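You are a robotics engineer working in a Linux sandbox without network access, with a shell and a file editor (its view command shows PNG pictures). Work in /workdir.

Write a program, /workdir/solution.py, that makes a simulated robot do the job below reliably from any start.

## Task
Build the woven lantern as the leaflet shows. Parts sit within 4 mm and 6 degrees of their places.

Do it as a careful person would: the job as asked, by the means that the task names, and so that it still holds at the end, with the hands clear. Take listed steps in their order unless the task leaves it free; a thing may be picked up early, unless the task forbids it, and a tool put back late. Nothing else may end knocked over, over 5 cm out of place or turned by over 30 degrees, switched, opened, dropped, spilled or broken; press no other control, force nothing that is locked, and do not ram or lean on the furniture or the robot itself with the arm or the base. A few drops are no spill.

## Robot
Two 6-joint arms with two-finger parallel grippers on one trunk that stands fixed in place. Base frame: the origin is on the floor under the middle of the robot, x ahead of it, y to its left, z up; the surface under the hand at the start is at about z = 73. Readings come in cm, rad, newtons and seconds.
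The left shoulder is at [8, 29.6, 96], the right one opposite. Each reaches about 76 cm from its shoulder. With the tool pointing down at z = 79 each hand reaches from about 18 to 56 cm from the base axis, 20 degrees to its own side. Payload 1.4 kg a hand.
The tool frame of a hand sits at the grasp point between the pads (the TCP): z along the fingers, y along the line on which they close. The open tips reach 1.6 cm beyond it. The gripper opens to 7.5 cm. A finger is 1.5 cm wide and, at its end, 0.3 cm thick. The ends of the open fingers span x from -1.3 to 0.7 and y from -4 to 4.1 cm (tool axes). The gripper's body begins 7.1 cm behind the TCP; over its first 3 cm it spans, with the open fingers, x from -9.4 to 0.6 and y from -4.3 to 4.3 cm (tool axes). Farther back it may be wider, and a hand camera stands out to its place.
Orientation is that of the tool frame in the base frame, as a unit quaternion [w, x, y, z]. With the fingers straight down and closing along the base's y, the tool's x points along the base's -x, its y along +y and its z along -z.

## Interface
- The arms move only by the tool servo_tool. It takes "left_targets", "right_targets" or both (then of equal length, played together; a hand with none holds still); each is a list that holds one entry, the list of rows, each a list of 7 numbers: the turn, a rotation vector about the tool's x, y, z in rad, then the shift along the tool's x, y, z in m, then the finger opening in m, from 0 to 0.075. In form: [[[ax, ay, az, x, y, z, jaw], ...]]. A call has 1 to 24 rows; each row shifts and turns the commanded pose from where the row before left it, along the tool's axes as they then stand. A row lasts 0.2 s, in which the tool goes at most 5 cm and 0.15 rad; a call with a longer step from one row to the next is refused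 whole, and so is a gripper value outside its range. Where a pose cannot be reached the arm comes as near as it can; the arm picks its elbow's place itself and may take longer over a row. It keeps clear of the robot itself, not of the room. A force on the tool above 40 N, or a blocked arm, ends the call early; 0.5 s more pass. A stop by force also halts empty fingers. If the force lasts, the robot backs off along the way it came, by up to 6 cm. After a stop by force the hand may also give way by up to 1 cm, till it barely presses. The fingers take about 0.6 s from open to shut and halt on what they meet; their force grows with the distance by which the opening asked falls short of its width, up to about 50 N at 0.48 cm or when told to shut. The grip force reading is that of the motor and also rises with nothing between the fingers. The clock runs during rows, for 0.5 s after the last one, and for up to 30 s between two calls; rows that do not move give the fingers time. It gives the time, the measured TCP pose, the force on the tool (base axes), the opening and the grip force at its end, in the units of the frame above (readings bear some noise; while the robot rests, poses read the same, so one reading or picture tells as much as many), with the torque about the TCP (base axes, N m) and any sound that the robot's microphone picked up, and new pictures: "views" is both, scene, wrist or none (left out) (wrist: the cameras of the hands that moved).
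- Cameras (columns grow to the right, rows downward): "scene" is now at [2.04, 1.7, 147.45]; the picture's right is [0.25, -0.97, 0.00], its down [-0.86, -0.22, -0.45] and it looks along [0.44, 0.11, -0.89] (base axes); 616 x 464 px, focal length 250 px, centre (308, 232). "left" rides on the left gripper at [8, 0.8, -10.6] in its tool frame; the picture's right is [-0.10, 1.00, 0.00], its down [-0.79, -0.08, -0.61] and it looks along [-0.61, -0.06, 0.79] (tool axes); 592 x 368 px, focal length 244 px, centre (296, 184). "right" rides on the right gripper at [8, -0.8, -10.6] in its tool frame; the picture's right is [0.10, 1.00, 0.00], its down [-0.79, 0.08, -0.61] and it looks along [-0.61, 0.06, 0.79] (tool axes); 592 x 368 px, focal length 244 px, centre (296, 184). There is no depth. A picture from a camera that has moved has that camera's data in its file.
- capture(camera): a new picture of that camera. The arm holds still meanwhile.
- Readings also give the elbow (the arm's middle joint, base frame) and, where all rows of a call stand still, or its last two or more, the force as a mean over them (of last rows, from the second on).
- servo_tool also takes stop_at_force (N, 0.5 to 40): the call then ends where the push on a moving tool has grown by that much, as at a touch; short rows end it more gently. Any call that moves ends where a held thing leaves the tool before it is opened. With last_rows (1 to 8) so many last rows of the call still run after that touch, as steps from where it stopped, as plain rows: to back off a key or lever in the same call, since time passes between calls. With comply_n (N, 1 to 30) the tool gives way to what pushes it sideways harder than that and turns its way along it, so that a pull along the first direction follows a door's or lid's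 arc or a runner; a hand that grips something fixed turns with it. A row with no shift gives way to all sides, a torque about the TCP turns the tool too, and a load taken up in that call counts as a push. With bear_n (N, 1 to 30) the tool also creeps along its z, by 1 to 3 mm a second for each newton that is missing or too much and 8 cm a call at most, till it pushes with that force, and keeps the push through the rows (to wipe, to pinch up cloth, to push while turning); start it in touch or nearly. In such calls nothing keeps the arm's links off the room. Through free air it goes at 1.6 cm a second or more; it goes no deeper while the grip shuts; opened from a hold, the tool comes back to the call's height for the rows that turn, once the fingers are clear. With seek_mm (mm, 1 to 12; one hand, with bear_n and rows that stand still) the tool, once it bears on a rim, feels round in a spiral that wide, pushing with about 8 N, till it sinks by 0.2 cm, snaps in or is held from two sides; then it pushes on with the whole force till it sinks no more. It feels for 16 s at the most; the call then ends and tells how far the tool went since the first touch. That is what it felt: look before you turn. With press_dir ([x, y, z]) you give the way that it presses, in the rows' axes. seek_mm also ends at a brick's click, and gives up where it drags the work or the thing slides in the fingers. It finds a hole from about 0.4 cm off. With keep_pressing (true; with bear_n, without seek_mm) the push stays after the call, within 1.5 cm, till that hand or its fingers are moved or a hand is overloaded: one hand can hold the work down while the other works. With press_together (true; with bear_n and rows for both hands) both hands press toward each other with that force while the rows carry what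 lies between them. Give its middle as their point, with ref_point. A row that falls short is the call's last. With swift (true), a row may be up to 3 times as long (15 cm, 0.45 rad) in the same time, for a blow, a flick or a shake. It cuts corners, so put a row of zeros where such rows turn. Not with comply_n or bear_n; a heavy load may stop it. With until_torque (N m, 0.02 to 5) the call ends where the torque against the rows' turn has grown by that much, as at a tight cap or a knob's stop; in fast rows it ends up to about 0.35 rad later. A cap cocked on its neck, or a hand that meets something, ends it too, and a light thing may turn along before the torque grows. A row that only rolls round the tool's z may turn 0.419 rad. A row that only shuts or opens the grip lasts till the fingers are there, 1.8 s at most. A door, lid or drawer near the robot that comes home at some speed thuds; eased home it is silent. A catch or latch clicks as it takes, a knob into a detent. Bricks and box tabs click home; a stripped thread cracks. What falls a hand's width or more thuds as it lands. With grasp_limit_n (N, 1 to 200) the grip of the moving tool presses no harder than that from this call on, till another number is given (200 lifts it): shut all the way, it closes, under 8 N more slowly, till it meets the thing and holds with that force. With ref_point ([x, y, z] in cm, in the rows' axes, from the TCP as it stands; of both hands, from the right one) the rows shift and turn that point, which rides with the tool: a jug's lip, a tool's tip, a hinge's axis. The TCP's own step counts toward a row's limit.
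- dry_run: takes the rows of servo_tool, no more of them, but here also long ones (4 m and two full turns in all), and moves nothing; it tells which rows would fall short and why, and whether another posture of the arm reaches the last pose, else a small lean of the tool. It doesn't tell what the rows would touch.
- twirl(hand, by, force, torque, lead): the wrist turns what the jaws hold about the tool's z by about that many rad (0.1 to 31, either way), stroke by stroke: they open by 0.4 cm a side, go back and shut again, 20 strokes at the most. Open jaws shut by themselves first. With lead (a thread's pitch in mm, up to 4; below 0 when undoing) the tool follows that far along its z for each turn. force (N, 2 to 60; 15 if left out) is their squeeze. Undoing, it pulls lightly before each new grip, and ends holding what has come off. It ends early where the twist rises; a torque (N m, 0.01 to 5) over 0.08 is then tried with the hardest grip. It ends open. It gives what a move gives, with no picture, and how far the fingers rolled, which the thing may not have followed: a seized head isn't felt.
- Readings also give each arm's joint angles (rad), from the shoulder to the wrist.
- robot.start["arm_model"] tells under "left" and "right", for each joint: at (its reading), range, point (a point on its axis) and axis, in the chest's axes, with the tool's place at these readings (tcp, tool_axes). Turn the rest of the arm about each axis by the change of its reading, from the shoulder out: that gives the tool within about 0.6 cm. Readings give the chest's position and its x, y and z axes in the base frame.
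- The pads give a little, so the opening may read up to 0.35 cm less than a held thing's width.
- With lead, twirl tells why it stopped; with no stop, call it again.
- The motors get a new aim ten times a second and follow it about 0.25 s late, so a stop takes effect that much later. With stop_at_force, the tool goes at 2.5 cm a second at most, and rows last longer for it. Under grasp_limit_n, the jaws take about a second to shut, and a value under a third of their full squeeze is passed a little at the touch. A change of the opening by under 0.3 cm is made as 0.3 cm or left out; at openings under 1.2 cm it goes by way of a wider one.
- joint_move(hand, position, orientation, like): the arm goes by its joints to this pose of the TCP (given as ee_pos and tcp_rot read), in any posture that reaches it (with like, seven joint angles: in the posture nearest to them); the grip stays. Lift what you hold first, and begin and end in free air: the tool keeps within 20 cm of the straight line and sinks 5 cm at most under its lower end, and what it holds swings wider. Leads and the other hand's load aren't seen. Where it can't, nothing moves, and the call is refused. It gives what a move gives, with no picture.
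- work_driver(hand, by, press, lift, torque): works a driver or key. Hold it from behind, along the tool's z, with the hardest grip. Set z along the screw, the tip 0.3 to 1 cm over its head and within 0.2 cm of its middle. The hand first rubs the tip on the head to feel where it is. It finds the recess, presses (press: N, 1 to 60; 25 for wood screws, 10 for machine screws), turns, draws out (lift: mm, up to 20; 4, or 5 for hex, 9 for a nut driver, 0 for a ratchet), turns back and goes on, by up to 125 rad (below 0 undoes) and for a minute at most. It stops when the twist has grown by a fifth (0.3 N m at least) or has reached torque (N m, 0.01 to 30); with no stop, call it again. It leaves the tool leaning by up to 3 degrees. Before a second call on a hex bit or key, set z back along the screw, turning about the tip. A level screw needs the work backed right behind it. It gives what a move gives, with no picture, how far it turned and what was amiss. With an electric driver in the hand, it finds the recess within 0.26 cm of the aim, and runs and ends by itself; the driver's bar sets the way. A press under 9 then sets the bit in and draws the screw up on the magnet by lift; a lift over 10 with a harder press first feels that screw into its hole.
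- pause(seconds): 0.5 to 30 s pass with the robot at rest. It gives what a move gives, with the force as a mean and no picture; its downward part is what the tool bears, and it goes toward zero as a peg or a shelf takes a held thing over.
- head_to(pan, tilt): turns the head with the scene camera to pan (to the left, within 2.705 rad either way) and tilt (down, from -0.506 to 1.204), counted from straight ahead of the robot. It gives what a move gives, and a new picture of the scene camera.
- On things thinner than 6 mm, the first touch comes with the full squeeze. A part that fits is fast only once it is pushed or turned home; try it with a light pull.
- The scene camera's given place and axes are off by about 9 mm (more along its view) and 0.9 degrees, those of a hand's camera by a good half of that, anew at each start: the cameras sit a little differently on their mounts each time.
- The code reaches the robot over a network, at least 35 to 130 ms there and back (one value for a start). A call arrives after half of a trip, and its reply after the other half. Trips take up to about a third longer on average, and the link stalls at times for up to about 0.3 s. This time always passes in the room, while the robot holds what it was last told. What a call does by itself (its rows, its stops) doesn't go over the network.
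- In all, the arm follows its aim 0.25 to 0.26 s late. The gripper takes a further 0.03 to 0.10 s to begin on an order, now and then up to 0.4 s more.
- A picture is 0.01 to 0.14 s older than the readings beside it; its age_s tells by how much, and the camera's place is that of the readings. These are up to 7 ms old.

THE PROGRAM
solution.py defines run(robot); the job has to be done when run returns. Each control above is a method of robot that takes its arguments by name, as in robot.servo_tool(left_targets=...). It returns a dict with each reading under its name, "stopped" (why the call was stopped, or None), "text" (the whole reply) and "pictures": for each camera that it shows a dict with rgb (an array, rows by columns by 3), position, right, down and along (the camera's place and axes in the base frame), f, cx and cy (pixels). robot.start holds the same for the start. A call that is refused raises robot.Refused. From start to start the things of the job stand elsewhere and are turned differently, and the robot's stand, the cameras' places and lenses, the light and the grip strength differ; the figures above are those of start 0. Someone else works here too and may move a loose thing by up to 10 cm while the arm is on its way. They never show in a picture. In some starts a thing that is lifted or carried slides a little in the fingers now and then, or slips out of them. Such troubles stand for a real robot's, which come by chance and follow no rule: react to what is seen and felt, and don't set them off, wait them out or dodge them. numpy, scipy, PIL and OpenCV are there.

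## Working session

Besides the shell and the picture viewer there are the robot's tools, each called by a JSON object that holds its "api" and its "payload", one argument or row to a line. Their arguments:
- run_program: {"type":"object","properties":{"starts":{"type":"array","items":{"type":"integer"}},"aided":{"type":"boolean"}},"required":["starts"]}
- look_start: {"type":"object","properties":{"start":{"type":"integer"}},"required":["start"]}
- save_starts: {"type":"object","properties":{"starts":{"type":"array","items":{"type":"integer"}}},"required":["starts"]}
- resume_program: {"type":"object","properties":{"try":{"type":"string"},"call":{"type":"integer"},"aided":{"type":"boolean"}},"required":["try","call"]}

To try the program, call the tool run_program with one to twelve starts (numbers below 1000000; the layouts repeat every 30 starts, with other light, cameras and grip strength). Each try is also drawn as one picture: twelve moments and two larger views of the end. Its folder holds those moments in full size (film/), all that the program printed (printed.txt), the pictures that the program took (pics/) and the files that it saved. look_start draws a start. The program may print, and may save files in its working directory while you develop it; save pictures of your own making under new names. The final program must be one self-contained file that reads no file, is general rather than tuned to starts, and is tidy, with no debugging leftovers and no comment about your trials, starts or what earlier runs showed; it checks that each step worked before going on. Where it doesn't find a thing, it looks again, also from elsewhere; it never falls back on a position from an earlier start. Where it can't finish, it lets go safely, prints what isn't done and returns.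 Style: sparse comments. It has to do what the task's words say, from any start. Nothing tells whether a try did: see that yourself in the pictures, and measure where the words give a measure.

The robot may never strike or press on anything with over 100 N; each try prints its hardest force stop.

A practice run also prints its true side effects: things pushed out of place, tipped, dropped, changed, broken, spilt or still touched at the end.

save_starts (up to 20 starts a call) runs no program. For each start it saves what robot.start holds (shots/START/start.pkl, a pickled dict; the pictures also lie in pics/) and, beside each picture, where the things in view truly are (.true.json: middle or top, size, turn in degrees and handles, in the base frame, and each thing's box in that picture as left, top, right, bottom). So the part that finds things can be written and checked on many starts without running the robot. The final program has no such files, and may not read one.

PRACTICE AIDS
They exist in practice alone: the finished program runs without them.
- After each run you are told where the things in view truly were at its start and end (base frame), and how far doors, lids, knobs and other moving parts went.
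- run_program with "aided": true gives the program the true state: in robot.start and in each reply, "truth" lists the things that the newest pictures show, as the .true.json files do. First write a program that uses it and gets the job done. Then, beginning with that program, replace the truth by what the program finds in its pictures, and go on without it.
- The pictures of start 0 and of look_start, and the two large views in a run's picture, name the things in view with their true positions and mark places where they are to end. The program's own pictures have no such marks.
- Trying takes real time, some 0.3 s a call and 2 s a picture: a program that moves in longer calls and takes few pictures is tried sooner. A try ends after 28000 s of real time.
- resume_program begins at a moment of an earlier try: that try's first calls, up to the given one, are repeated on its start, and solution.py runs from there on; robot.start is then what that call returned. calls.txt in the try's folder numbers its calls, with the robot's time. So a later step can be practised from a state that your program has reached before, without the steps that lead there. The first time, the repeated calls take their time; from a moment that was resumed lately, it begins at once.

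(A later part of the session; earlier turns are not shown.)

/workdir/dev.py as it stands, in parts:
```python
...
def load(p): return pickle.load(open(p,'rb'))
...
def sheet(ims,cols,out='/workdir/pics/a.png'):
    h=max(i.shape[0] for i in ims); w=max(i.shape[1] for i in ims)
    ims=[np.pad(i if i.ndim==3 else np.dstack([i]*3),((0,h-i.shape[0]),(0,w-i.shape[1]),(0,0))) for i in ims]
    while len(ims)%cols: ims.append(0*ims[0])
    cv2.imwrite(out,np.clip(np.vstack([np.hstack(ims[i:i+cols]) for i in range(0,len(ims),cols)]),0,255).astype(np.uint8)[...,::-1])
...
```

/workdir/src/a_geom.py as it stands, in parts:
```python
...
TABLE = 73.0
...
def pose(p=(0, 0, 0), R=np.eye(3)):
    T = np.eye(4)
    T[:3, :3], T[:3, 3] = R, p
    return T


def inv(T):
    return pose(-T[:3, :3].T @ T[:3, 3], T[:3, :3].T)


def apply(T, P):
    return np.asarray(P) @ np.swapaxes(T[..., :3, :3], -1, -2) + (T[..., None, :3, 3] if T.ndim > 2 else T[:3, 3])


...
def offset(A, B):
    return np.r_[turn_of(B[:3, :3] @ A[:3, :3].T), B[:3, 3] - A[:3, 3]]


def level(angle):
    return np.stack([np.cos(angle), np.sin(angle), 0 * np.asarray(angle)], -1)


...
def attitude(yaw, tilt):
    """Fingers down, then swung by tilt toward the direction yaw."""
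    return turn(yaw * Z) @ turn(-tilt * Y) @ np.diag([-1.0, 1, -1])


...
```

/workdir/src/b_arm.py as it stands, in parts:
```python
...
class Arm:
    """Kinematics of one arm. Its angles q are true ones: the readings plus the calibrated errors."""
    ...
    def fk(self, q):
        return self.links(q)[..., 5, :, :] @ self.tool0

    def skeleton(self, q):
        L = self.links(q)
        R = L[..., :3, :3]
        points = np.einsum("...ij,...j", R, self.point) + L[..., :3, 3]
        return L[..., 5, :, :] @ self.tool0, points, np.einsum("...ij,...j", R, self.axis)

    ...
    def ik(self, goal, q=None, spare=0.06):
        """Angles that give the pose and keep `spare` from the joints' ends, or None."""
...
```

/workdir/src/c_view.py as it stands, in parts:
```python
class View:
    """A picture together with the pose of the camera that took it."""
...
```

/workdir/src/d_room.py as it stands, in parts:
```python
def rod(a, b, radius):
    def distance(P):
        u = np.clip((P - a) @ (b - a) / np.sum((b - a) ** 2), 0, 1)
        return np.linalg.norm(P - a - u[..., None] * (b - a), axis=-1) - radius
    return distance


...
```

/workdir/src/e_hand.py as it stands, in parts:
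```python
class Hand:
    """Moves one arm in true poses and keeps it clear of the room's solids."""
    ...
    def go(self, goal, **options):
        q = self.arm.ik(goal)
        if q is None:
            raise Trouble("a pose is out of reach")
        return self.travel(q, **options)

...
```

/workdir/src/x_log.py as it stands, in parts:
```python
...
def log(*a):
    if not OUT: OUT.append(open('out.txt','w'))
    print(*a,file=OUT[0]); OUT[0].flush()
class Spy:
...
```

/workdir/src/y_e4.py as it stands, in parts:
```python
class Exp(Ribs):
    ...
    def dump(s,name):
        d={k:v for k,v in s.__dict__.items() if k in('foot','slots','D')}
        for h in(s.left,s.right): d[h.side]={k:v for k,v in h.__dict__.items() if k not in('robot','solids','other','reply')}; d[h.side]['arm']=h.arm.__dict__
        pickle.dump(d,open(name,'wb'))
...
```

```bash
cd /workdir && cat src/g_ribs.py src/x_log.py src/y_e4.py dev.py build.py mont.py
```

```text
def rib_balls(held):
    return np.c_[apply(held, line(0 * Z, RIB_LEN * Z, 0.75)), np.full(26, RIB_R)]


class Ribs:
    """The steps that carry the ribs from the rack to the foot."""

    def top_grip(self):
        """The rib's pose in the left tool frame: slanted, but so that the camera sees its tip and the hole."""
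        camera = View(self.robot.start["pictures"]["left"], self.left.mount)
        for slant in np.radians(np.arange(22, 10, -0.5)):
            R = attitude(0, slant).T
            held = pose(np.array([-0.2, 0, 0.3]) - (RIB_LEN - 1.1) * R[:, 2], R)
            if camera.pixel(apply(held, -2.2 * Z))[1] > 11:
                break
        return held

    def rack_options(self, hand, rib, held):
        bearing = hand.arm.bearing(rib[:3, 3])
        for yaw in np.radians([0, 12, -12, 25, -25, 40, -40]):
            grip = pose(rib[:3, 3], rib[:3, :3] @ turn((bearing + yaw) * Z))
            lifted = grip @ pose(4 * Z, turn(-0.04 * Y))
            poses = [T @ inv(held) for T in (grip @ pose(3.5 * Z, turn(-0.03 * Y)), grip, lifted)]
            yield 0.6 * abs(yaw), poses, poses

    def draw_rib(self, slot):
        """Takes a rib by its top with the left hand; returns its pose in the tool frame."""
        hand, held, name = self.left, self.top_grip(), ("rack", slot)
        plan = lambda rib: hand.choose(self.rack_options(hand, rib, held), 1.2, [name], 2.8)[0]
        poses = plan(pose(self.slots[slot]))
        if poses is None:
            return None
        hand.go(poses[0], jaw=2.8, picture=True)
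        rib, sure = find_racked_rib(hand.view(), self.slots[slot])
        self.note("rack", slot, apply(rib, RIB_LEN * Z) - self.slots[slot], sure)
        if sure < 0.9:
            raise Trouble("a rib is not in its place in the rack")
        _, grip, lifted = plan(rib) or poses
        hand.glide(grip, step=1.5)
        hand.settle(grip, 0.15)
        hand.grip(0)
        if not 0.4 < hand.gap < 1:
            hand.grip(2.8)
            hand.glide(poses[0])
            raise Trouble("the fingers missed a rib")
        held = shifted(held, (inv(hand.T) @ grip)[:3, 3] * [1, 0, 1])
        del self.solids[name]
        hand.glide(lifted, step=1.2)
        hand.load = rib_balls(held)
        return held

    def hole_pose(self, number, lean):
        out = self.foot[:3, :3] @ around(8)[number]
        return pose(self.foot[:3, 3] + HOLE_CIRCLE * out, turn(lean * np.cross(out, Z)))

    def plant_rib(self, held, number):
        hand = self.left
        for attempt in range(8):
            hole = self.hole_pose(number, LEAN - 0.015)
            bearing = hand.arm.bearing(hole[:3, 3])
            options = []
            for yaw in np.radians(np.arange(-60, 61, 10)):
                R = hole[:3, :3] @ turn((bearing + yaw) * Z)
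                options.append((0.5 * abs(yaw), [pose(hole[:3, 3] + d * R[:, 2], R) @ inv(held) for d in (2.4, 0, -1.5)], R))
            R, room = hand.choose(options, 0.7, ["foot", "table"], 1.4, np.zeros((0, 4)))
            if R is None:
                raise Trouble("a hole of the foot is out of reach")
            up, mouth = R[:, 2], hole[:3, 3]
            at = lambda height: pose(mouth + height * up, R) @ inv(held)
            hand.go(at(2.2), margin=1.5, rest=1, picture=True)
            if hand.gap < 0.3:
                raise Trouble("a rib has slipped out")
            view = hand.view()
            held, sure = find_held_rib(view, hand.T, held)
            mouth, quality = find_hole(view, mouth)
            self.note("over", number, room, mouth - hole[:3, 3], quality, held[:3, 3], apply(held, RIB_LEN * Z), sure)
            hand.load, tip = rib_balls(held), held[:3, 3]
            hand.glide(at(0.5), step=1)
            hand.settle(at(0.5), 0.09, tip, 8)
            depth = self.press_in(at, tip, mouth, up)
            if depth > 1:
                break
            hand.glide(at(2.2), step=1)
        else:
            raise Trouble("a rib does not go into its hole")
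        hand.play([hand.aim + 0.7 * (hand.read - hand.aim)])
        hand.grip(1.5)
        hand.load = np.zeros((0, 4))
        hand.glide(shifted(hand.T, 3.4 * up), step=1.2)
        rest = self.hole_pose(number, LEAN + 0.025)
        self.solids["rib", number] = rod(apply(rest, 0 * Z), apply(rest, (RIB_LEN - 1.9) * Z), RIB_R + 0.1)

    def press_in(self, at, tip, mouth, up):
        """Lowers the rib in short steps until it is held up; returns how deep its tip has got."""
        hand = self.left
        height = asked = (apply(hand.T, tip) - mouth) @ up
        while height - asked < 0.6 and asked > -2.6:
            step = 0.6 * hand.correction(at(height), tip) * (height > -0.3)
            hand.nudge(step - np.r_[0, 0, 0, 0.45 * up])
            height, asked = (apply(hand.T, tip) - mouth) @ up, asked - 0.45
            self.note("   in", round(asked, 2), round(height, 2), (apply(hand.T, tip) - mouth - height * up), hand.force)
        return -height


import pickle, traceback
np.set_printoptions(suppress=True,precision=2,linewidth=170)
OUT=[]
def log(*a):
    if not OUT: OUT.append(open('out.txt','w'))
    print(*a,file=OUT[0]); OUT[0].flush()
class Spy:
    def __init__(s,robot): s.r=robot; s.start=robot.start; s.Refused=robot.Refused; s.L=[robot.start]
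    def __getattr__(s,n):
        def call(**k):
            r=getattr(s.r,n)(**k); s.L.append(r)
            extra=[l for l in r['text'].split('\n') if l and not l.startswith(('left_','right_','chest','head','time','left joints','right joints','Picture','pictures','taken'))]
            if extra or r.get('stopped'): log('  #',len(s.L)-1,n,r.get('stopped'),[e[:200] for e in extra])
            return r
        return call
    def n(s): return len(s.L)-1
    def truth(s,name):
        for r in s.L[::-1]:
            t=[t for t in r.get('truth') or [] if name in t['name']]
            if t: return t
    def save(s): pickle.dump(s.L,open('log.pkl','wb'))
class Exp(Ribs):
    def note(s,*a): log(s.robot.n(),*a)
    def __init__(s,robot):
        s.robot=robot; s.solids=solids={'table':lambda P:P[...,2]-TABLE,'plate':box(pose([0,0,84.7]),[15,42,2.8])}
        s.left,s.right=L,R=Hand(robot,'left',solids),Hand(robot,'right',solids); L.other,R.other=R,L
    def setup(s):
        robot,L,R,solids=s.robot,s.left,s.right,s.solids
        s.slots=[np.r_[t['centre'][:2],73.5] for t in robot.truth('rib')]
        t=robot.truth('foot')[0]; F=pose([*t['centre'][:2],75],turn(np.radians(t['yaw'])*Z)); s.foot=F; s.build()
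        R.go(pose([20,-45,100],attitude(-0.8,0)))
        v=View(robot.start['pictures']['left'],L.nominal_mount); fg=fit_fingers(v,L.gap); L.mount=inv(fg[0])@L.nominal_mount; S=[]
        b=L.arm.bearing(F[:3,3])
        for dy,tilt,d in((0,0,17),(0.7,0.35,14),(0,0.6,16),(-0.7,0.35,14),(0,0.25,12)):
            Rm=attitude(b+dy,tilt); q=L.arm.ik(pose(F[:3,3]-Rm@[-2,0,d],Rm))
            if q is None or L.clearance(q)<2.5: log('skip',dy,tilt); continue
            L.travel(q,rest=1,picture=True); v=L.view(); T,I,ql=find_foot(v,F[:3,3]); S.append((L.read,v.T,T,I))
        L.mount,s.foot,mis=calibrate(L.arm,L.nominal_mount,fg,S,F,[0.02,1,1]); log('zero',np.degrees(L.arm.zero),offset(F,s.foot),mis)
        s.D=s.foot@inv(F); s.slots=[apply(s.D,p) for p in s.slots]; s.build()
    def build(s):
        for i,r in enumerate(s.slots): s.solids['rack',i]=rod(r,r+17.7*Z,0.4)
        s.solids['foot']=drum(s.foot[:3,3],8,76.1); s.solids['block']=box(pose([*np.mean(s.slots,0)[:2],74]),[5,10,2.5])
    def dump(s,name):
        d={k:v for k,v in s.__dict__.items() if k in('foot','slots','D')}
        for h in(s.left,s.right): d[h.side]={k:v for k,v in h.__dict__.items() if k not in('robot','solids','other','reply')}; d[h.side]['arm']=h.arm.__dict__
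        pickle.dump(d,open(name,'wb'))
def run(robot):
    robot=Spy(robot)
    try: main(robot)
    except Exception: log(traceback.format_exc())
    robot.save()
def main(robot):
    J=Exp(robot); J.setup(); sh=J.left.arm.point[0]
    slots=sorted(range(8),key=lambda i:np.linalg.norm((J.slots[i]-sh)[:2]))
    holes=sorted(range(8),key=lambda k:-np.linalg.norm((J.hole_pose(k,0)[:3,3]-sh)[:2]))
    for i,k in zip(slots,holes):
        held=J.draw_rib(i); J.plant_rib(held,k)
    log(robot.n(),'done'); J.dump('state.pkl')
    for t in robot.truth('rib'): log(t['centre'],t['tilt'],t['foot_top_z'])
import pickle,time,glob,sys,os
for _f in sorted(glob.glob('/workdir/src/[a-w]_*.py')): exec(compile(open(_f).read(),_f,'exec'))
np.set_printoptions(suppress=True,precision=2,linewidth=170)
def load(p): return pickle.load(open(p,'rb'))
def q2R(q): return Rotation.from_quat([q[1],q[2],q[3],q[0]]).as_matrix()
def sheet(ims,cols,out='/workdir/pics/a.png'):
    h=max(i.shape[0] for i in ims); w=max(i.shape[1] for i in ims)
    ims=[np.pad(i if i.ndim==3 else np.dstack([i]*3),((0,h-i.shape[0]),(0,w-i.shape[1]),(0,0))) for i in ims]
    while len(ims)%cols: ims.append(0*ims[0])
    cv2.imwrite(out,np.clip(np.vstack([np.hstack(ims[i:i+cols]) for i in range(0,len(ims),cols)]),0,255).astype(np.uint8)[...,::-1])
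def dots(im,u,s=1,col=(255,0,255),r=1):
    for q in np.reshape(u,(-1,2)):
        if np.all(np.abs(q)<5000): cv2.circle(im,(int((q[0]+.5)*s),int((q[1]+.5)*s)),r,col,-1)
    return im
import glob,sys
parts=sorted(glob.glob('/workdir/src/[a-w]_*.py'))+['/workdir/src/'+a for a in sys.argv[1:]]
open('/workdir/solution.py','w').write(''.join(open(f).read() for f in parts).rstrip()+'\n')
import sys
from PIL import Image, ImageDraw
# mont.py out scale cols files...
out,sc,cols=sys.argv[1],float(sys.argv[2]),int(sys.argv[3]); fs=sys.argv[4:]
ims=[Image.open(f).convert('RGB') for f in fs]
w=int(max(i.width for i in ims)*sc);h=int(max(i.height for i in ims)*sc)
W=Image.new('RGB',(w*cols,h*((len(ims)+cols-1)//cols)))
for k,(f,i) in enumerate(zip(fs,ims)):
    j=i.resize((int(i.width*sc),int(i.height*sc)),Image.LANCZOS); ImageDraw.Draw(j).text((3,3),f.split('/')[-1],fill=(255,255,0))
    W.paste(j,((k%cols)*w,(k//cols)*h))
W.save(out)
```

View /workdir/start0/pics/000_scene.png

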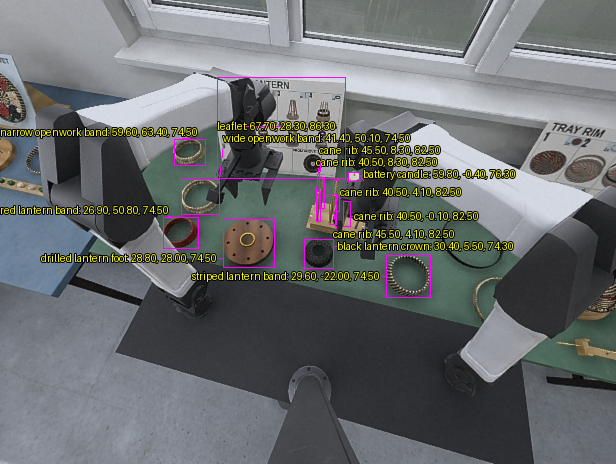

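```bash
cd /workdir && ls runs | tail -30; ls runs/012_start0 runs/012_start0/film; cat runs/012_start0/out.txt | tail -30; python3 - <<'E'
import json
d=json.load(open('shots/0/pics/000_scene.true.json'))
print(type(d))
for t in (d if isinstance(d,list) else d.get('things',d)): print(str(t)[:260])
E
```

```text
002_start1
004_start0
005_start0
006_start5
006_start7
007_start0
007_start10
007_start12
007_start17
007_start22
007_start23
007_start28
007_start29
007_start4
007_start8
008_start0
009_start5
010_start5
011_start5
012_start0
runs/012_start0:
calls.txt
film
film.png
log.pkl
out.txt
pics
printed.txt
solution.py
state.pkl

runs/012_start0/film:
00_0s.png
01_24s.png
02_40s.png
03_64s.png
04_87s.png
05_113s.png
06_135s.png
07_171s.png
08_212s.png
09_267s.png
10_314s.png
11_380s.png
277    in 0.04 0.19 [ 0.08  0.03 -0.01] [ 0.2 -1.5  9.4]
278    in -0.41 0.1 [ 0.94  0.46 -0.11] [ 0.3 -0.8 15.5]
279    in -0.86 -0.01 [ 1.53  0.88 -0.17] [ 0.7 -0.5 18.6]
281 over 3 0.3264061006147859 [0. 0. 0.] 0.0 [ 8.14 -0.03 14.16] [-1.02 -0.02 -1.46] 0.9846153846153847
286    in 0.04 0.12 [-0.19  0.05  0.03] [-0.7  0.7  2.4]
287    in -0.41 0.02 [ 0.69  0.34 -0.08] [ 0.7 -0.2  9.8]
288    in -0.86 -0.1 [ 1.3   0.5  -0.16] [ 0.4  0.7 12.3]
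290 over 3 0.32741767222810114 [0. 0. 0.] 0.0 [ 8.88 -0.06 13.62] [-1.08 -0.01 -1.49] 0.9180327868852459
296    in 0.08 0.14 [-0.23  0.01  0.03] [ 0.   0.5 -0.5]
297    in -0.37 -0.12 [ 0.16  0.17 -0.01] [0.  0.2 6.7]
298    in -0.82 -0.25 [ 1.22  0.47 -0.15] [1.8 0.9 9.7]
299    in -1.27 -0.32 [ 1.4   0.52 -0.17] [ 2.9  0.4 10.9]
301 over 3 0.34401822273175575 [0. 0. 0.] 0.0 [ 8.77 -0.18 13.63] [-1.08  0.03 -1.56] 0.6721311475409836
307    in 0.12 0.09 [-0.18  0.02  0.03] [-0.7  0.3  0.2]
308    in -0.33 -0.37 [-0.09 -0.    0.01] [-1.1 -0.9  0.8]
309    in -0.78 -0.74 [-0.2   0.13  0.04] [ 1.  -1.6  0.4]
310    in -1.23 -1.16 [-0.1   0.12  0.02] [ 0.5 -0.4  0.6]
311    in -1.68 -1.56 [0.01 0.06 0.  ] [-1.  -0.6  0.3]
312    in -2.13 -2.14 [-0.04  0.05  0.01] [ 0.3 -0.5 -0.2]
313    in -2.58 -2.54 [-0.01  0.08  0.01] [ 0.5 -0.7  0.8]
314    in -3.03 -2.87 [ 0.2   0.13 -0.02] [0.6 0.1 6.2]
317 done
[33.1, 26.6, 82.5] 13 [73.6, 91.4]
[33.0, 29.5, 82.5] 13 [73.6, 91.4]
[30.8, 32.1, 82.5] 12 [73.5, 91.5]
[24.4, 41.8, 73.4] 90 [72.9, 73.9]
[30.8, 23.9, 82.5] 13 [73.6, 91.4]
[27.3, 23.6, 82.5] 12 [73.6, 91.4]
[23.7, 25.9, 75.6] 90 [75.0, 76.1]
[24.4, 33.3, 75.6] 90 [75.0, 76.2]
<class 'dict'>
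{'name': 'drilled lantern foot', 'centre': [28.8, 28.0, 74.5], 'size': [16.0, 16.0, 3.1], 'yaw': 21.0, 'tilt': 0, 'foot_top_z': [73.0, 76.1], 'box': [223, 219, 274, 267]}
{'name': 'battery candle', 'centre': [59.8, -0.4, 76.3], 'size': [3.8, 3.8, 6.6], 'yaw': -155.0, 'tilt': 0, 'foot_top_z': [73.0, 79.6], 'box': [348, 172, 359, 181]}
{'name': 'cane rib', 'centre': [40.5, 8.3, 82.5], 'size': [0.8, 0.8, 18.1], 'yaw': 90.0, 'tilt': 0, 'foot_top_z': [73.5, 91.6], 'box': [316, 191, 320, 221]}
{'name': 'cane rib', 'centre': [40.5, 4.1, 82.5], 'size': [0.8, 0.8, 18.1], 'yaw': 90.0, 'tilt': 0, 'foot_top_z': [73.5, 91.6], 'box': [329, 194, 336, 224]}
{'name': 'cane rib', 'centre': [40.5, -0.1, 82.5], 'size': [0.8, 0.8, 18.1], 'yaw': 90.0, 'tilt': 0, 'foot_top_z': [73.5, 91.6], 'box': [343, 201, 350, 226]}
{'name': 'cane rib', 'centre': [40.5, -4.3, 82.5], 'size': [0.8, 0.8, 18.1], 'yaw': 90.0, 'tilt': 0, 'foot_top_z': [73.5, 91.6]}
{'name': 'cane rib', 'centre': [45.5, 8.3, 82.5], 'size': [0.8, 0.8, 18.1], 'yaw': 90.0, 'tilt': 0, 'foot_top_z': [73.5, 91.6], 'box': [319, 177, 324, 208]}
{'name': 'cane rib', 'centre': [45.5, 4.1, 82.5], 'size': [0.8, 0.8, 18.1], 'yaw': 90.0, 'tilt': 0, 'foot_top_z': [73.5, 91.6], 'box': [333, 180, 339, 211]}
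{'name': 'cane rib', 'centre': [45.5, -0.1, 82.5], 'size': [0.8, 0.8, 18.1], 'yaw': 90.0, 'tilt': 0, 'foot_top_z': [73.5, 91.6]}
{'name': 'cane rib', 'centre': [45.5, -4.3, 82.5], 'size': [0.8, 0.8, 18.1], 'yaw': 90.0, 'tilt': 0, 'foot_top_z': [73.5, 91.6]}
{'name': 'wide openwork band', 'centre': [41.4, 50.1, 74.5], 'size': [13.4, 13.4, 2.9], 'yaw': -93.0, 'tilt': 0, 'foot_top_z': [73.0, 75.9], 'box': [181, 179, 219, 214]}
{'name': 'striped lantern band', 'centre': [29.6, -22.0, 74.5], 'size': [12.4, 12.4, 2.9], 'yaw': -35.0, 'tilt': 0, 'foot_top_z': [73.0, 75.9], 'box': [386, 255, 430, 297]}
{'name': 'narrow openwork band', 'centre': [59.6, 63.4, 74.5], 'size': [11.3, 11.3, 2.9], 'yaw': 109.0, 'tilt': 0, 'foot_top_z': [73.0, 75.9], 'box': [174, 139, 205, 165]}
{'name': 'red lantern band', 'centre': [26.9, 50.8, 74.5], 'size': [10.3, 10.3, 2.9], 'yaw': 85.0, 'tilt': 0, 'foot_top_z': [73.0, 75.9], 'box': [163, 217, 198, 248]}
{'name': 'black lantern crown', 'centre': [30.4, 5.5, 74.3], 'size': [9.3, 9.3, 2.7], 'yaw': 91.0, 'tilt': 0, 'foot_top_z': [73.0, 75.7], 'box': [304, 239, 333, 268]}
{'name': 'leaflet', 'centre': [67.7, 28.3, 86.3], 'size': [42.0, 19.3, 26.5], 'yaw': -82.0, 'tilt': 0, 'foot_top_z': [73.0, 99.5], 'box': [217, 77, 345, 178]}
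```

```bash
cd /workdir && ls runs/012_start0/pics | grep png | tr '\n' ' '; python3 - <<'E'
import json,glob
from collections import Counter
c=Counter()
for s in range(30):
    T=[]
    for f in glob.glob(f'shots/{s}/pics/*.true.json'):
        d=json.load(open(f)); T+= d if isinstance(d,list) else d.get('things')
    r=[t['centre'] for t in T if 'rib' in t['name']]; f=[t['centre'] for t in T if 'foot' in t['name']]
    print(s, (min(x[0] for x in r),max(x[1] for x in r)) if r else None, f[0][:2] if f else None, end=' | ')
E
```

```text
000_left.png 000_right.png 000_scene.png 002_left.png 004_left.png 005_left.png 006_left.png 007_left.png 014_left.png 033_left.png 039_left.png 056_left.png 062_left.png 071_left.png 092_left.png 098_left.png 117_left.png 123_left.png 139_left.png 145_left.png 153_left.png 161_left.png 170_left.png 180_left.png 190_left.png 202_left.png 214_left.png 228_left.png 233_left.png 244_left.png 258_left.png 266_left.png 277_left.png 299_left.png 304_left.png 313_left.png 319_left.png 329_left.png 340_left.png 0 (40.5, 8.3) [28.8, 28.0] | 1 (45.5, -1.7) [32.6, 18.0] | 2 (45.5, 3.3) [49.9, 20.7] | 3 (40.5, -1.7) [41.9, 16.1] | 4 (45.5, -6.7) [43.9, 13.6] | 5 (40.5, 3.3) [44.7, 18.8] | 6 (40.5, -6.7) [41.8, 13.3] | 7 (40.5, 3.3) [41.4, 17.3] | 8 (40.5, 3.3) [35.2, 22.2] | 9 (45.5, -6.7) [40.4, 9.0] | 10 (40.5, -1.7) [44.6, 13.1] | 11 (40.5, 3.3) [42.4, 23.2] | 12 (45.5, -1.7) [46.7, 11.3] | 13 (45.5, -1.7) [46.6, 19.1] | 14 (40.5, -6.7) [27.9, 11.6] | 15 (40.5, 3.3) [41.4, 21.3] | 16 (40.5, -6.7) [27.3, 14.3] | 17 (40.5, -1.7) [42.9, 15.1] | 18 (45.5, -1.7) [51.5, 15.6] | 19 (45.5, 3.3) [35.5, 19.0] | 20 (40.5, 3.3) [42.2, 17.7] | 21 (40.5, -1.7) [44.3, 15.0] | 22 (40.5, 8.3) [43.9, 28.4] | 23 (45.5, -11.7) [51.6, 8.2] | 24 (45.5, 3.3) [49.1, 19.9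] | 25 (45.5, -1.7) [33.2, 15.5] | 26 (40.5, 3.3) [45.9, 19.7] | 27 (45.5, 3.3) [46.1, 20.3] | 28 (45.5, 3.3) [31.9, 21.2] | 29 (40.5, 3.3) [44.3, 16.9] | 
```

```bash
cd /workdir && P=runs/012_start0/pics; python3 mont.py pics/a.png 1.0 3 $P/014_left.png $P/033_left.png $P/039_left.png $P/098_left.png $P/228_left.png $P/299_left.png
```

```text
(no output)
```

View /workdir/pics/a.png

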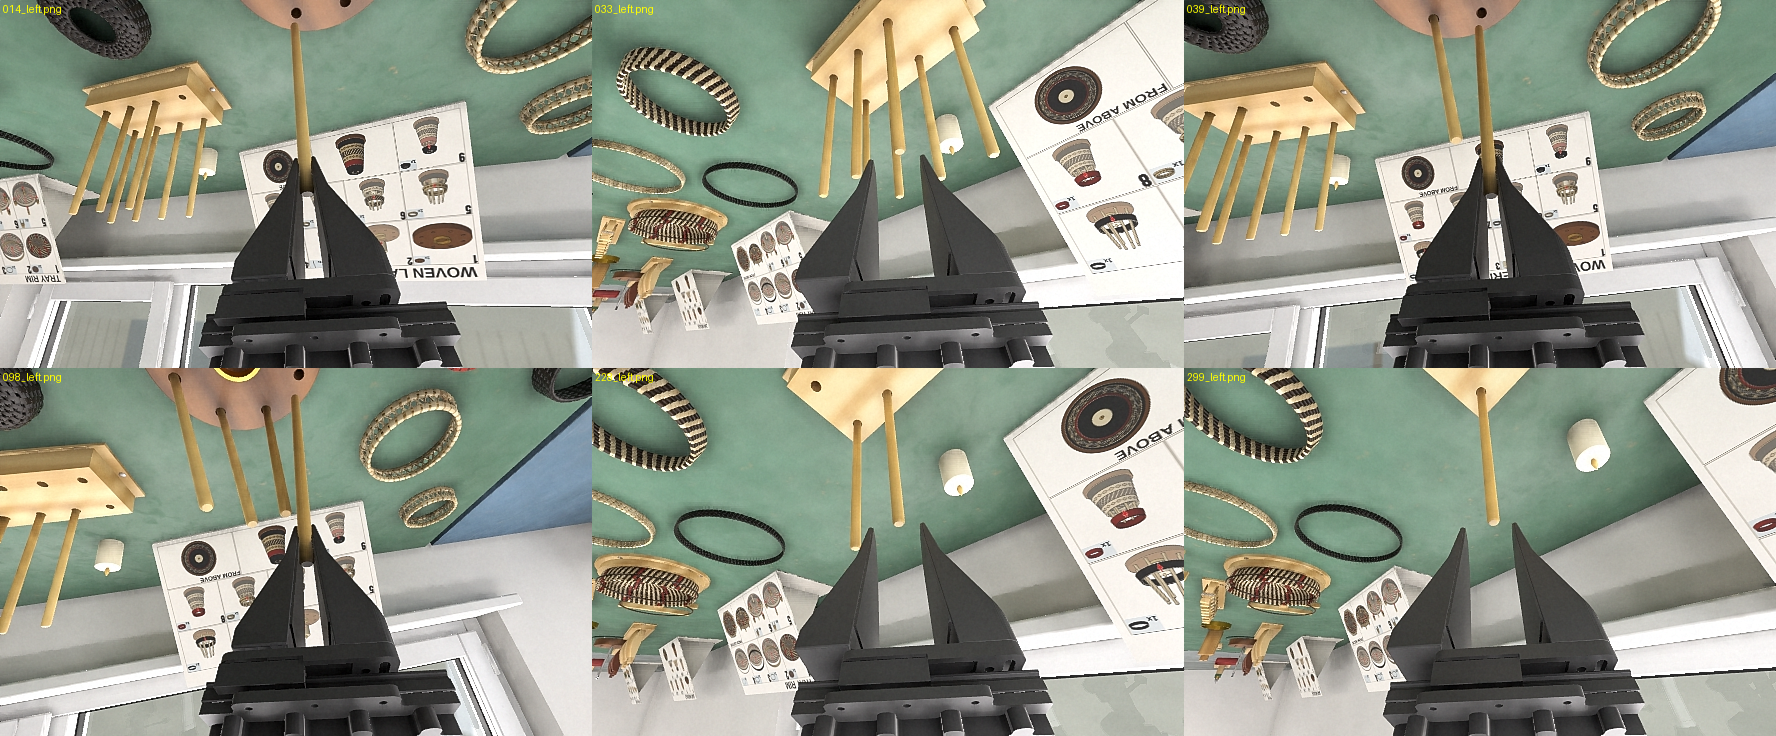

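```bash
cd /workdir && cat > t6.py <<'E'
from dev import *
L=load('runs/012_start0/log.pkl')
idx=[i for i,r in enumerate(L) if 'left' in r['pictures'] and r.get('left_finger_gap',9)<1]
print(idx)
ims=[];ims2=[];ims3=[];ims4=[]
for i in idx[:14]:
    v=View(L[i]['pictures']['left'])
    c=v.rgb[150:215,290:322]; up=lambda a:cv2.resize(a,None,fx=4,fy=4,interpolation=cv2.INTER_NEAREST)
    ims.append(up(255*(c/255)**.6)); ims2.append(up(np.clip((c[...,1]-c[...,2])/(c[...,1]+4),0,1)*400))
    c=v.rgb[0:50,280:312]; ims3.append(up(c)); ims4.append(up((c[...,1]-c[...,2])*3))
sheet(ims+ims2+ims3+ims4,14)
E
python3 t6.py
```

```text
[11, 32, 51, 58, 81, 102, 121, 128, 135, 143, 152, 161, 172, 183, 201, 211, 224, 231, 242, 267, 275, 281, 290, 301]
```

View /workdir/pics/a.png

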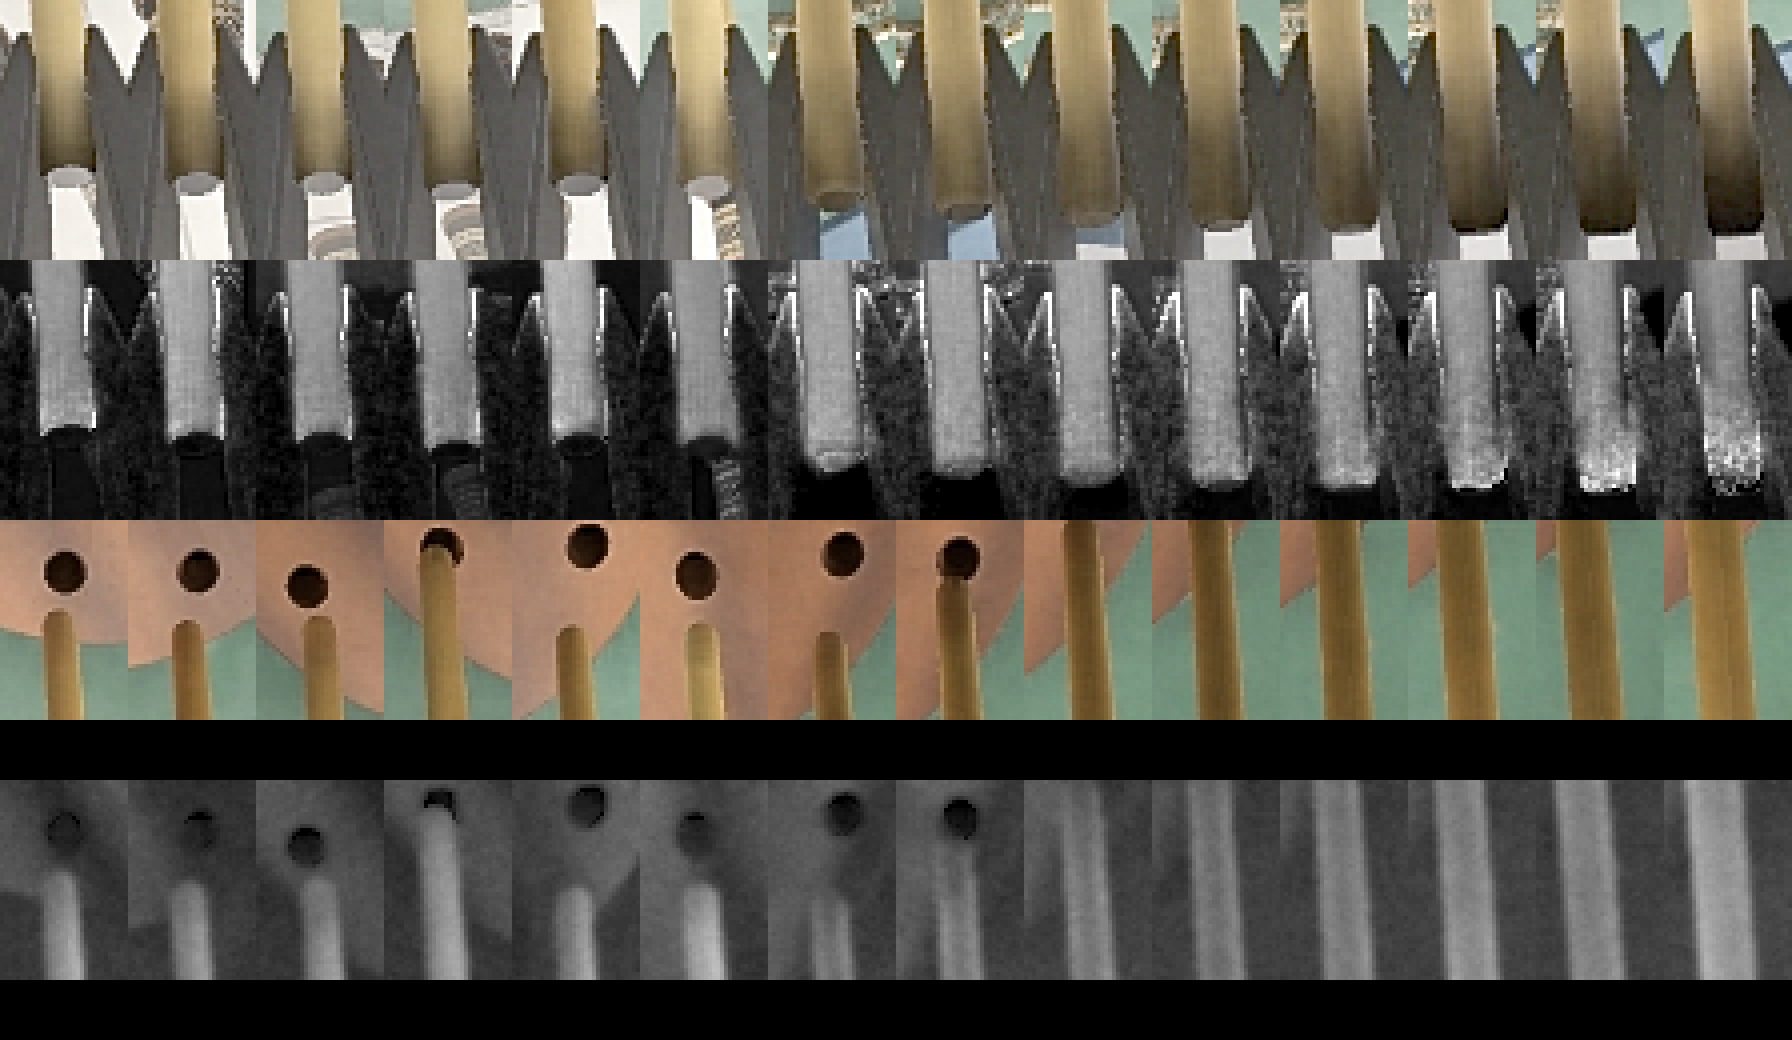

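```bash
cd /workdir && cat > src/y_e5.py <<'E'
def run(robot):
    robot=Spy(robot)
    try: main(robot)
    except Exception: log(traceback.format_exc())
def main(robot):
    raw=robot.r
    solids={'table':lambda P:P[...,2]-TABLE}
    L,R=Hand(robot,'left',solids),Hand(robot,'right',solids); L.other,R.other=R,L
    R.go(pose([20,-45,100],attitude(-0.8,0)))
    L.go(pose([38,30,95],attitude(0,0.2)))
    rs=np.random.default_rng(1); D=[]
    A=L.arm.fk(L.aim)
    for k in range(260):
        b=rs.uniform(-1.3,1.2); z=rs.uniform(75,100); tilt=rs.uniform(-0.15,0.9)*rs.uniform(); yaw=b+rs.normal()*0.5
        Ts=[pose(np.r_[6,30,z]+r*level(b),attitude(yaw,tilt)) for r in np.arange(36,8,-1.25)]
        qs=[L.arm.ik(T,spare=0.0) for T in Ts]
        if qs[0] is None: continue
        rows=[]; a=A
        for T in Ts: rows.append([*map(float,offset(pose(),inv(a)@T)*[1,1,1,.01,.01,.01]),0.03]); a=T
        r=raw.dry_run(left_targets=[rows])
        D.append((Ts,qs,r['text']))
        if k<3: log(b,z,tilt,yaw,r['text'][:1500],[k for k in r])
    pickle.dump((robot.start,D),open('dry.pkl','wb'))
E
python3 build.py x_log.py y_e5.py
```

```text
(no output)
```

{"api": "run_program", "payload": {
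  "starts": [0],
  "aided": true
}}

```text
start 0: the program ran to its end; ended at 49 s after 258 calls; force stops 0; side effects: none; picture: runs/013_start0/film.png
truly, at the start (base frame, cm): drilled lantern foot middle [28.8, 28.0, 74.5], turned 21.0 degrees; battery candle middle [59.8, -0.4, 76.3], turned -155.0 degrees; cane rib middle [40.5, 8.3, 82.5], turned 90.0 degrees; cane rib middle [40.5, 4.1, 82.5], turned 90.0 degrees; cane rib middle [40.5, -0.1, 82.5], turned 90.0 degrees; cane rib middle [40.5, -4.3, 82.5], turned 90.0 degrees; cane rib middle [45.5, 8.3, 82.5], turned 90.0 degrees; cane rib middle [45.5, 4.1, 82.5], turned 90.0 degrees; cane rib middle [45.5, -0.1, 82.5], turned 90.0 degrees; cane rib middle [45.5, -4.3, 82.5], turned 90.0 degrees; wide openwork band middle [41.4, 50.1, 74.5], turned -93.0 degrees; striped lantern band middle [29.6, -22.0, 74.5], turned -35.0 degrees; narrow openwork band middle [59.6, 63.4, 74.5], turned 109.0 degrees; red lantern band middle [26.9, 50.8, 74.5], turned 85.0 degrees; black lantern crown middle [30.4, 5.5, 74.3], turned 91.0 degrees; leaflet middle [67.7, 28.3, 86.3], turned -82.0 degrees
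truly, at the end (base frame, cm): drilled lantern foot middle [28.8, 28.0, 74.5], turned 21.0 degrees; battery candle middle [59.8, -0.4, 76.3], turned -155.0 degrees; cane rib middle [40.5, 8.3, 82.5], turned 90.0 degrees; cane rib middle [40.5, 4.1, 82.5], turned 90.0 degrees; cane rib middle [40.5, -0.1, 82.5], turned 90.0 degrees; cane rib middle [40.5, -4.3, 82.5], turned 90.0 degrees; cane rib middle [45.5, 8.3, 82.5], turned 90.0 degrees; cane rib middle [45.5, 4.1, 82.5], turned 90.0 degrees; cane rib middle [45.5, -0.1, 82.5], turned 90.0 degrees; cane rib middle [45.5, -4.3, 82.5], turned 90.0 degrees; black lantern band middle [29.3, 68.8, 74.5], turned -123.0 degrees; wide openwork band middle [41.4, 50.1, 74.5], turned -93.0 degrees; striped lantern band middle [29.6, -22.0, 74.5], turned -35.0 degrees; narrow openwork band middle [59.6, 63.4, 74.5], turned 109.0 degrees; red lantern band middle [26.9, 50.8, 74.5], turned 85.0 degrees; black lantern crown middle [30.4, 5.5, 74.3], turned 91.0 degrees
```

```bash
cd /workdir && cat runs/013_start0/out.txt | cut -c1-900 | head -40
```

```text
-0.020445938249358253 98.76159240814837 0.0012973666807131422 0.4322319950872006 every row is in reach ['stopped', 'text', 'every row is in reach', 'truth', 'pictures']
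-0.2416838775685608 95.69256484551104 0.15369887231628754 -0.09461762924079781 left hand would fall short: row 22, 23 (row 22: the arm would meet the robot's body; short by 0.7 cm and 0.0 rad; no clear posture reaches the last pose from here; it does with the tool turned by [0.017, 0.262, 0.0] rad about the base axes) ['stopped', 'text', 'left hand would fall short', 'truth', 'pictures']
0.5837827716870165 88.45358283048196 0.15470414169027086 0.3427231153470274 left hand would fall short: row 17, 18, 19, 20, 21, 22, 23 (row 17: the arm would meet the robot's body; short by 0.6 cm and 0.0 rad; no clear posture reaches the last pose from here) ['stopped', 'text', 'left hand would fall short', 'truth', 'pictures']
```

```bash
cd /workdir && cat > t7.py <<'E'
from dev import *
import re
st,D=load('runs/013_start0/dry.pkl'); arm=Arm(st,'left')
print(arm.point, np.degrees(arm.range).T)
from collections import Counter
C=Counter(); rows=[]
for Ts,qs,t in D:
    m=re.search(r'\(row (\d+): ([^;]*);(?: short by ([\d.]+))?',t)
    C[m.group(2) if m else t[:30]]+=1
    if m and 'body' in m.group(2):
        i=int(m.group(1))-1
        if i>0 and qs[i] is not None: rows.append((Ts[i],qs[i],float(m.group(3))))
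print(C,len(rows))
for T,q,s in rows[:60]:
    cam=apply(T,[8,.8,-11.8]); _,P,A=arm.skeleton(q)
    up=rod(P[1],P[2],0)
    print(T[:3,3].round(1),'cam',cam.round(1),'r',np.linalg.norm(cam[:2]-[6,30]).round(1),'upper',up(cam).round(1),'wrist',P[4].round(0),up(P[4]).round(1),np.degrees(q).round(0),s)
E
python3 t7.py | cut -c1-170
```

```text
[[  6.01  30.01  91.93]
 [  7.97  29.6   96.02]
 [ 11.37  28.88 122.19]
 [ 36.01  23.7  120.62]
 [ 39.88  22.88 113.23]
 [ 36.02  23.69 109.69]] [[-148.  -88.    2.  -88.    2. -118.]
 [ 173.  118.  175.   88.  178.  118.]]
Counter({"the arm would meet the robot's body": 224, 'every row is in reach': 28, 'joint 4 at its end (1 is at the shoulder)': 4}) 213
[15.5 27.7 95.7] cam [  5.9  29.4 106.1] r 0.6 upper 4.8 wrist [ 21.  27. 113.] 21.4 [ 13. -39. 135.  76.  91.   7.] 0.7
[19.4 38.8 88.5] cam [ 9.9 36.3 98.9] r 7.4 upper 6.3 wrist [ 24.  41. 106.] 21.9 [-32. -21. 143.  50.  88. -12.] 0.6
[19.3 27.8 78.4] cam [11.3 31.  89.7] r 5.4 upper 7.3 wrist [27. 26. 95.] 18.9 [ 11.  -2. 158.  21.  90.  -6.] 1.3
[21.5 40.1 82. ] cam [13.8 48.8 90.3] r 20.4 upper 19.5 wrist [23. 44. 99.] 20.4 [-38.  -9. 151.  35.  70. -82.] 0.6
[18.9 37.2 88.5] cam [ 11.7  33.1 100.1] r 6.4 upper 5.4 wrist [ 26.  42. 105.] 22.4 [-31. -16. 140.  55.  90.   5.] 1.3
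[15.8 14.3 90.6] cam [ 7.  22.6 98.2] r 7.5 upper 6.1 wrist [ 16.  13. 109.] 21.9 [ 61. -31. 144.  45.  98.  20.] 1.0
[11.3 16.2 88.2] cam [ 8.7 24.1 99.8] r 6.5 upper 5.3 wrist [ 14.   9. 105.] 22.4 [ 68. -15. 140.  54.  90.   2.] 1.5
[16.8 41.8 89.8] cam [  9.7  35.9 100.7] r 7.0 upper 6.2 wrist [ 21.  47. 107.] 23.1 [-47. -19. 138.  55.  90.  -2.] 0.8
[14.5 29.8 93.8] cam [  6.8  27.2 105.6] r 2.9 upper 5.0 wrist [ 22.  32. 110.] 20.1 [ -7. -34. 138.  76.  90.  17.] 0.5
[20.5 41.5 79.8] cam [15.6 33.3 90.4] r 10.1 upper 10.0 wrist [24. 46. 97.] 22.4 [-41.   0. 150.  23.  93.  22.] 1.4
[13.4 38.2 96.5] cam [  3.8  31.4 104.7] r 2.6 upper 5.6 wrist [ 14.  40. 115.] 21.4 [-50. -48. 136.  72.  86. -10.] 0.8
[12.   9.9 91.1] cam [ 7.9 21.9 97.6] r 8.3 upper 6.5 wrist [ 11.  10. 110.] 22.7 [ 75. -31. 145.  38.  93.   6.] 0.5
[22.1 14.6 91. ] cam [11.6 23.3 95.3] r 8.7 upper 6.8 wrist [ 19.  16. 109.] 21.1 [ 47. -37. 151.  28.  97.   8.] 0.3
[18.5 35.1 98. ] cam [  5.1  33.7 102.7] r 3.8 upper 6.3 wrist [ 15.  36. 116.] 21.6 [-33. -57. 138.  64.  76. -19.] 1.4
[18.5 41.9 79.1] cam [13.  34.9 90.3] r 8.5 upper 8.7 wrist [23. 47. 96.] 22.2 [-46.   2. 150.  23.  91.  11.] 1.3
[18.2 16.1 84.9] cam [11.3 19.2 97. ] r 12.0 upper 10.2 wrist [ 26.  12. 101.] 24.9 [ 43.   0. 136.  45.  89.  24.] 0.4
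[14.2 16.2 90.8] cam [  8.3  24.4 101. ] r 6.1 upper 5.8 wrist [ 17.  12. 109.] 22.7 [ 59. -24. 139.  55.  92.   9.] 1.0
[22.  30.9 79.9] cam [11.6 31.7 89.7] r 5.9 upper 7.4 wrist [27. 31. 98.] 18.6 [ -3. -11. 159.  19.  89.  -3.] 1.0
[23.3 23.5 85.5] cam [12.7 24.6 95. ] r 8.6 upper 6.8 wrist [ 27.  22. 104.] 21.8 [ 20. -17. 147.  36.  95.  18.] 0.6
[14.5 38.8 93.2] cam [ 18.3  30.3 104.1] r 12.3 upper 13.2 wrist [ 15.  44. 110.] 20.5 [-57. -33. 138.  72.  95.  62.] 0.3
[22.1  3.5 80.1] cam [20.4 11.9 91.5] r 23.1 upper 20.9 wrist [25. -3. 97.] 32.0 [ 60.  27. 114.  37.  89. -13.] 1.1
[20.7 28.8 80.3] cam [12.8 28.2 92.2] r 7.0 upper 6.4 wrist [29. 30. 97.] 21.1 [  1.  -1. 150.  31.  90.  11.] 1.1
[13.2 25.5 94.2] cam [ 10.3  33.7 105.5] r 5.7 upper 7.4 wrist [ 18.  20. 111.] 20.0 [ 42. -38. 138.  77.  89. -24.] 0.6
[20.1 25.7 82.4] cam [13.1 20.  93.4] r 12.3 upper 11.3 wrist [ 26.  27. 100.] 18.6 [  8. -14. 154.  37.  94.  52.] 0.9
[19.3 15.4 84.8] cam [13.4 22.1 95.9] r 10.8 upper 8.8 wrist [ 24.  10. 102.] 25.0 [ 47.  -3. 138.  40.  90.   4.] 1.1
[12.2 43.4 90.6] cam [ 4.  35.8 99.5] r 6.1 upper 5.8 wrist [ 13.  46. 109.] 20.4 [-66. -35. 145.  54.  84. -18.] 0.9
[19.6 24.2 91. ] cam [ 11.6  28.6 102. ] r 5.8 upper 5.7 wrist [ 26.  22. 108.] 22.7 [ 23. -22. 137.  59.  90.  -1.] 1.2
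[20.5 27.2 80.2] cam [14.5 32.8 91.9] r 9.0 upper 8.5 wrist [28. 23. 97.] 20.5 [ 17.  -2. 152.  30.  90. -21.] 0.3
[13.7 49.6 81.6] cam [ 4.6 41.2 88.7] r 11.3 upper 12.0 wrist [ 12.  51. 100.] 20.0 [-73. -13. 158.  12.  79. -24.] 0.5
[20.2 34.  84.1] cam [14.4 28.2 95.7] r 8.6 upper 7.1 wrist [ 26.  39. 101.] 20.7 [-23. -11. 148.  42.  90.  28.] 0.3
[17.4 25.6 86.9] cam [ 9.4 24.9 98.8] r 6.2 upper 5.3 wrist [ 26.  26. 104.] 19.6 [ 13. -20. 147.  53.  90.  23.] 1.3
[16.4 26.4 94.8] cam [  6.5  19.4 102.3] r 10.6 upper 11.3 wrist [ 18.  23. 112.] 19.7 [ 33. -43. 138.  77. 113.  70.] 0.7
[19.2 32.7 82.2] cam [10.6 37.6 92.5] r 8.8 upper 8.5 wrist [ 24.  33. 100.] 17.1 [ -8. -20. 158.  34.  85. -32.] 0.6
[13.2 44.3 88.5] cam [ 4.4 36.7 96.8] r 6.9 upper 5.5 wrist [ 14.  47. 107.] 19.5 [-65. -33. 150.  45.  83. -19.] 1.2
[13.5 44.1 78.9] cam [11.8 35.6 90.2] r 8.0 upper 8.5 wrist [16. 51. 96.] 21.2 [-66.   1. 152.  23.  91.  18.] 0.5
[22.2 18.7 78.4] cam [20.4 26.3 90.3] r 14.9 upper 14.3 wrist [27. 12. 95.] 25.3 [ 42.  13. 142.  27.  91. -29.] 0.5
[25.7 30.8 86.3] cam [11.9 28.2 88.5] r 6.1 upper 8.6 wrist [ 20.  28. 104.] 14.0 [  7. -51. 170.  17. 105.  15.] 0.5
[13.9 33.1 96.1] cam [  6.4  36.5 107.8] r 6.6 upper 9.0 wrist [ 22.  32. 113.] 21.1 [ -9. -35. 133.  81.  89. -28.] 1.2
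[19.6 24.3 77.3] cam [11.7 29.4 88.1] r 5.7 upper 8.8 wrist [25. 22. 95.] 19.0 [ 24.  -1. 160.  14.  89.  -4.] 1.2
[22.5 19.2 77.4] cam [20.7 31.1 85.1] r 14.7 upper 17.0 wrist [25. 20. 96.] 19.8 [ 28.  -0. 160.   5.  72. -47.] 1.0
[15.  41.7 82.9] cam [12.  35.6 95.5] r 8.2 upper 6.3 wrist [19. 51. 99.] 22.6 [-57.  -0. 143.  43.  89.  12.] 1.6
[21.1 24.8 83.5] cam [12.6 32.2 92.1] r 6.9 upper 6.7 wrist [ 24.  24. 102.] 17.7 [ 18. -25. 158.  30.  84. -18.] 0.4
[11.8 39.4 90.6] cam [  5.   35.2 102.4] r 5.3 upper 5.7 wrist [ 18.  45. 107.] 20.3 [-52. -26. 141.  64.  90. -15.] 1.5
[11.9 19.3 90.8] cam [  5.8  24.8 102.5] r 5.2 upper 5.6 wrist [ 17.  14. 108.] 21.2 [ 55. -24. 140.  63.  90.  18.] 0.6
[14.9 26.  93.9] cam [  7.6  29.  105.8] r 1.9 upper 4.6 wrist [ 23.  23. 110.] 21.2 [ 22. -29. 136.  74.  90.   5.] 1.1
[20.7 31.1 88.9] cam [11.4 34.  99.3] r 6.7 upper 5.9 wrist [ 26.  31. 107.] 21.1 [ -3. -25. 144.  52.  88. -15.] 1.0
[13.  44.4 86.5] cam [ 9.1 36.8 97.9] r 7.5 upper 5.7 wrist [ 16.  51. 103.] 22.7 [-65. -11. 142.  47.  90.   3.] 1.2
[18.2 31.2 90.5] cam [ 10.6  27.3 101.9] r 5.4 upper 5.6 wrist [ 25.  34. 107.] 20.8 [-12. -26. 141.  62.  91.  21.] 0.5
[20.  34.7 89.6] cam [ 12.   34.4 101.5] r 7.4 upper 6.7 wrist [ 28.  36. 106.] 23.0 [-16. -15. 137.  58.  90.  -8.] 0.4
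[18.9 34.  76.2] cam [11.  33.3 88. ] r 6.0 upper 9.0 wrist [27. 36. 93.] 20.2 [-16.   8. 156.  16.  90.  -5.] 1.4
[26.9 43.2 78.2] cam [17.9 33.6 83.7] r 12.5 upper 16.2 wrist [26. 41. 97.] 21.0 [-27.   2. 161. -14. 102.  20.] 1.0
[20.2 33.9 79.9] cam [12.  31.3 91.3] r 6.1 upper 6.3 wrist [27. 36. 97.] 20.2 [-17.  -3. 153.  27.  90.   6.] 0.8
[21.9 28.4 88.5] cam [13.3 29.2 99.8] r 7.3 upper 6.1 wrist [ 29.  28. 106.] 23.1 [  5. -15. 139.  53.  90.   5.] 0.6
[13.5 41.2 87.9] cam [11.5 33.1 99.4] r 6.3 upper 5.4 wrist [ 16.  49. 105.] 20.9 [-62. -19. 144.  54.  91.  20.] 1.3
[17.5 25.7 90.6] cam [  9.3  25.9 102.3] r 5.3 upper 5.5 wrist [ 25.  25. 107.] 21.1 [ 14. -24. 140.  63.  90.  19.] 0.6
[12.7 14.1 95.7] cam [ 11.4  27.6 100.2] r 5.9 upper 6.1 wrist [ 13.  18. 114.] 21.5 [ 59. -49. 143.  51.  77. -18.] 0.6
[19.9 12.6 86. ] cam [14.  20.9 96.1] r 12.1 upper 10.1 wrist [ 23.   9. 104.] 25.8 [ 51.  -5. 137.  37.  90.   1.] 0.5
[20.8 36.1 80.1] cam [13.5 30.2 90.9] r 7.5 upper 7.7 wrist [26. 39. 98.] 20.2 [-25.  -5. 154.  25.  92.  18.] 0.8
[10.7 38.5 95.3] cam [  7.6  29.1 105.6] r 1.9 upper 4.9 wrist [ 13.  43. 113.] 21.0 [-63. -40. 136.  75.  92.  13.] 0.9
[16.4 26.4 90.3] cam [ 11.2  32.7 102.1] r 5.9 upper 6.2 wrist [ 23.  22. 107.] 20.0 [ 26. -27. 142.  64.  90. -19.] 0.6
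```

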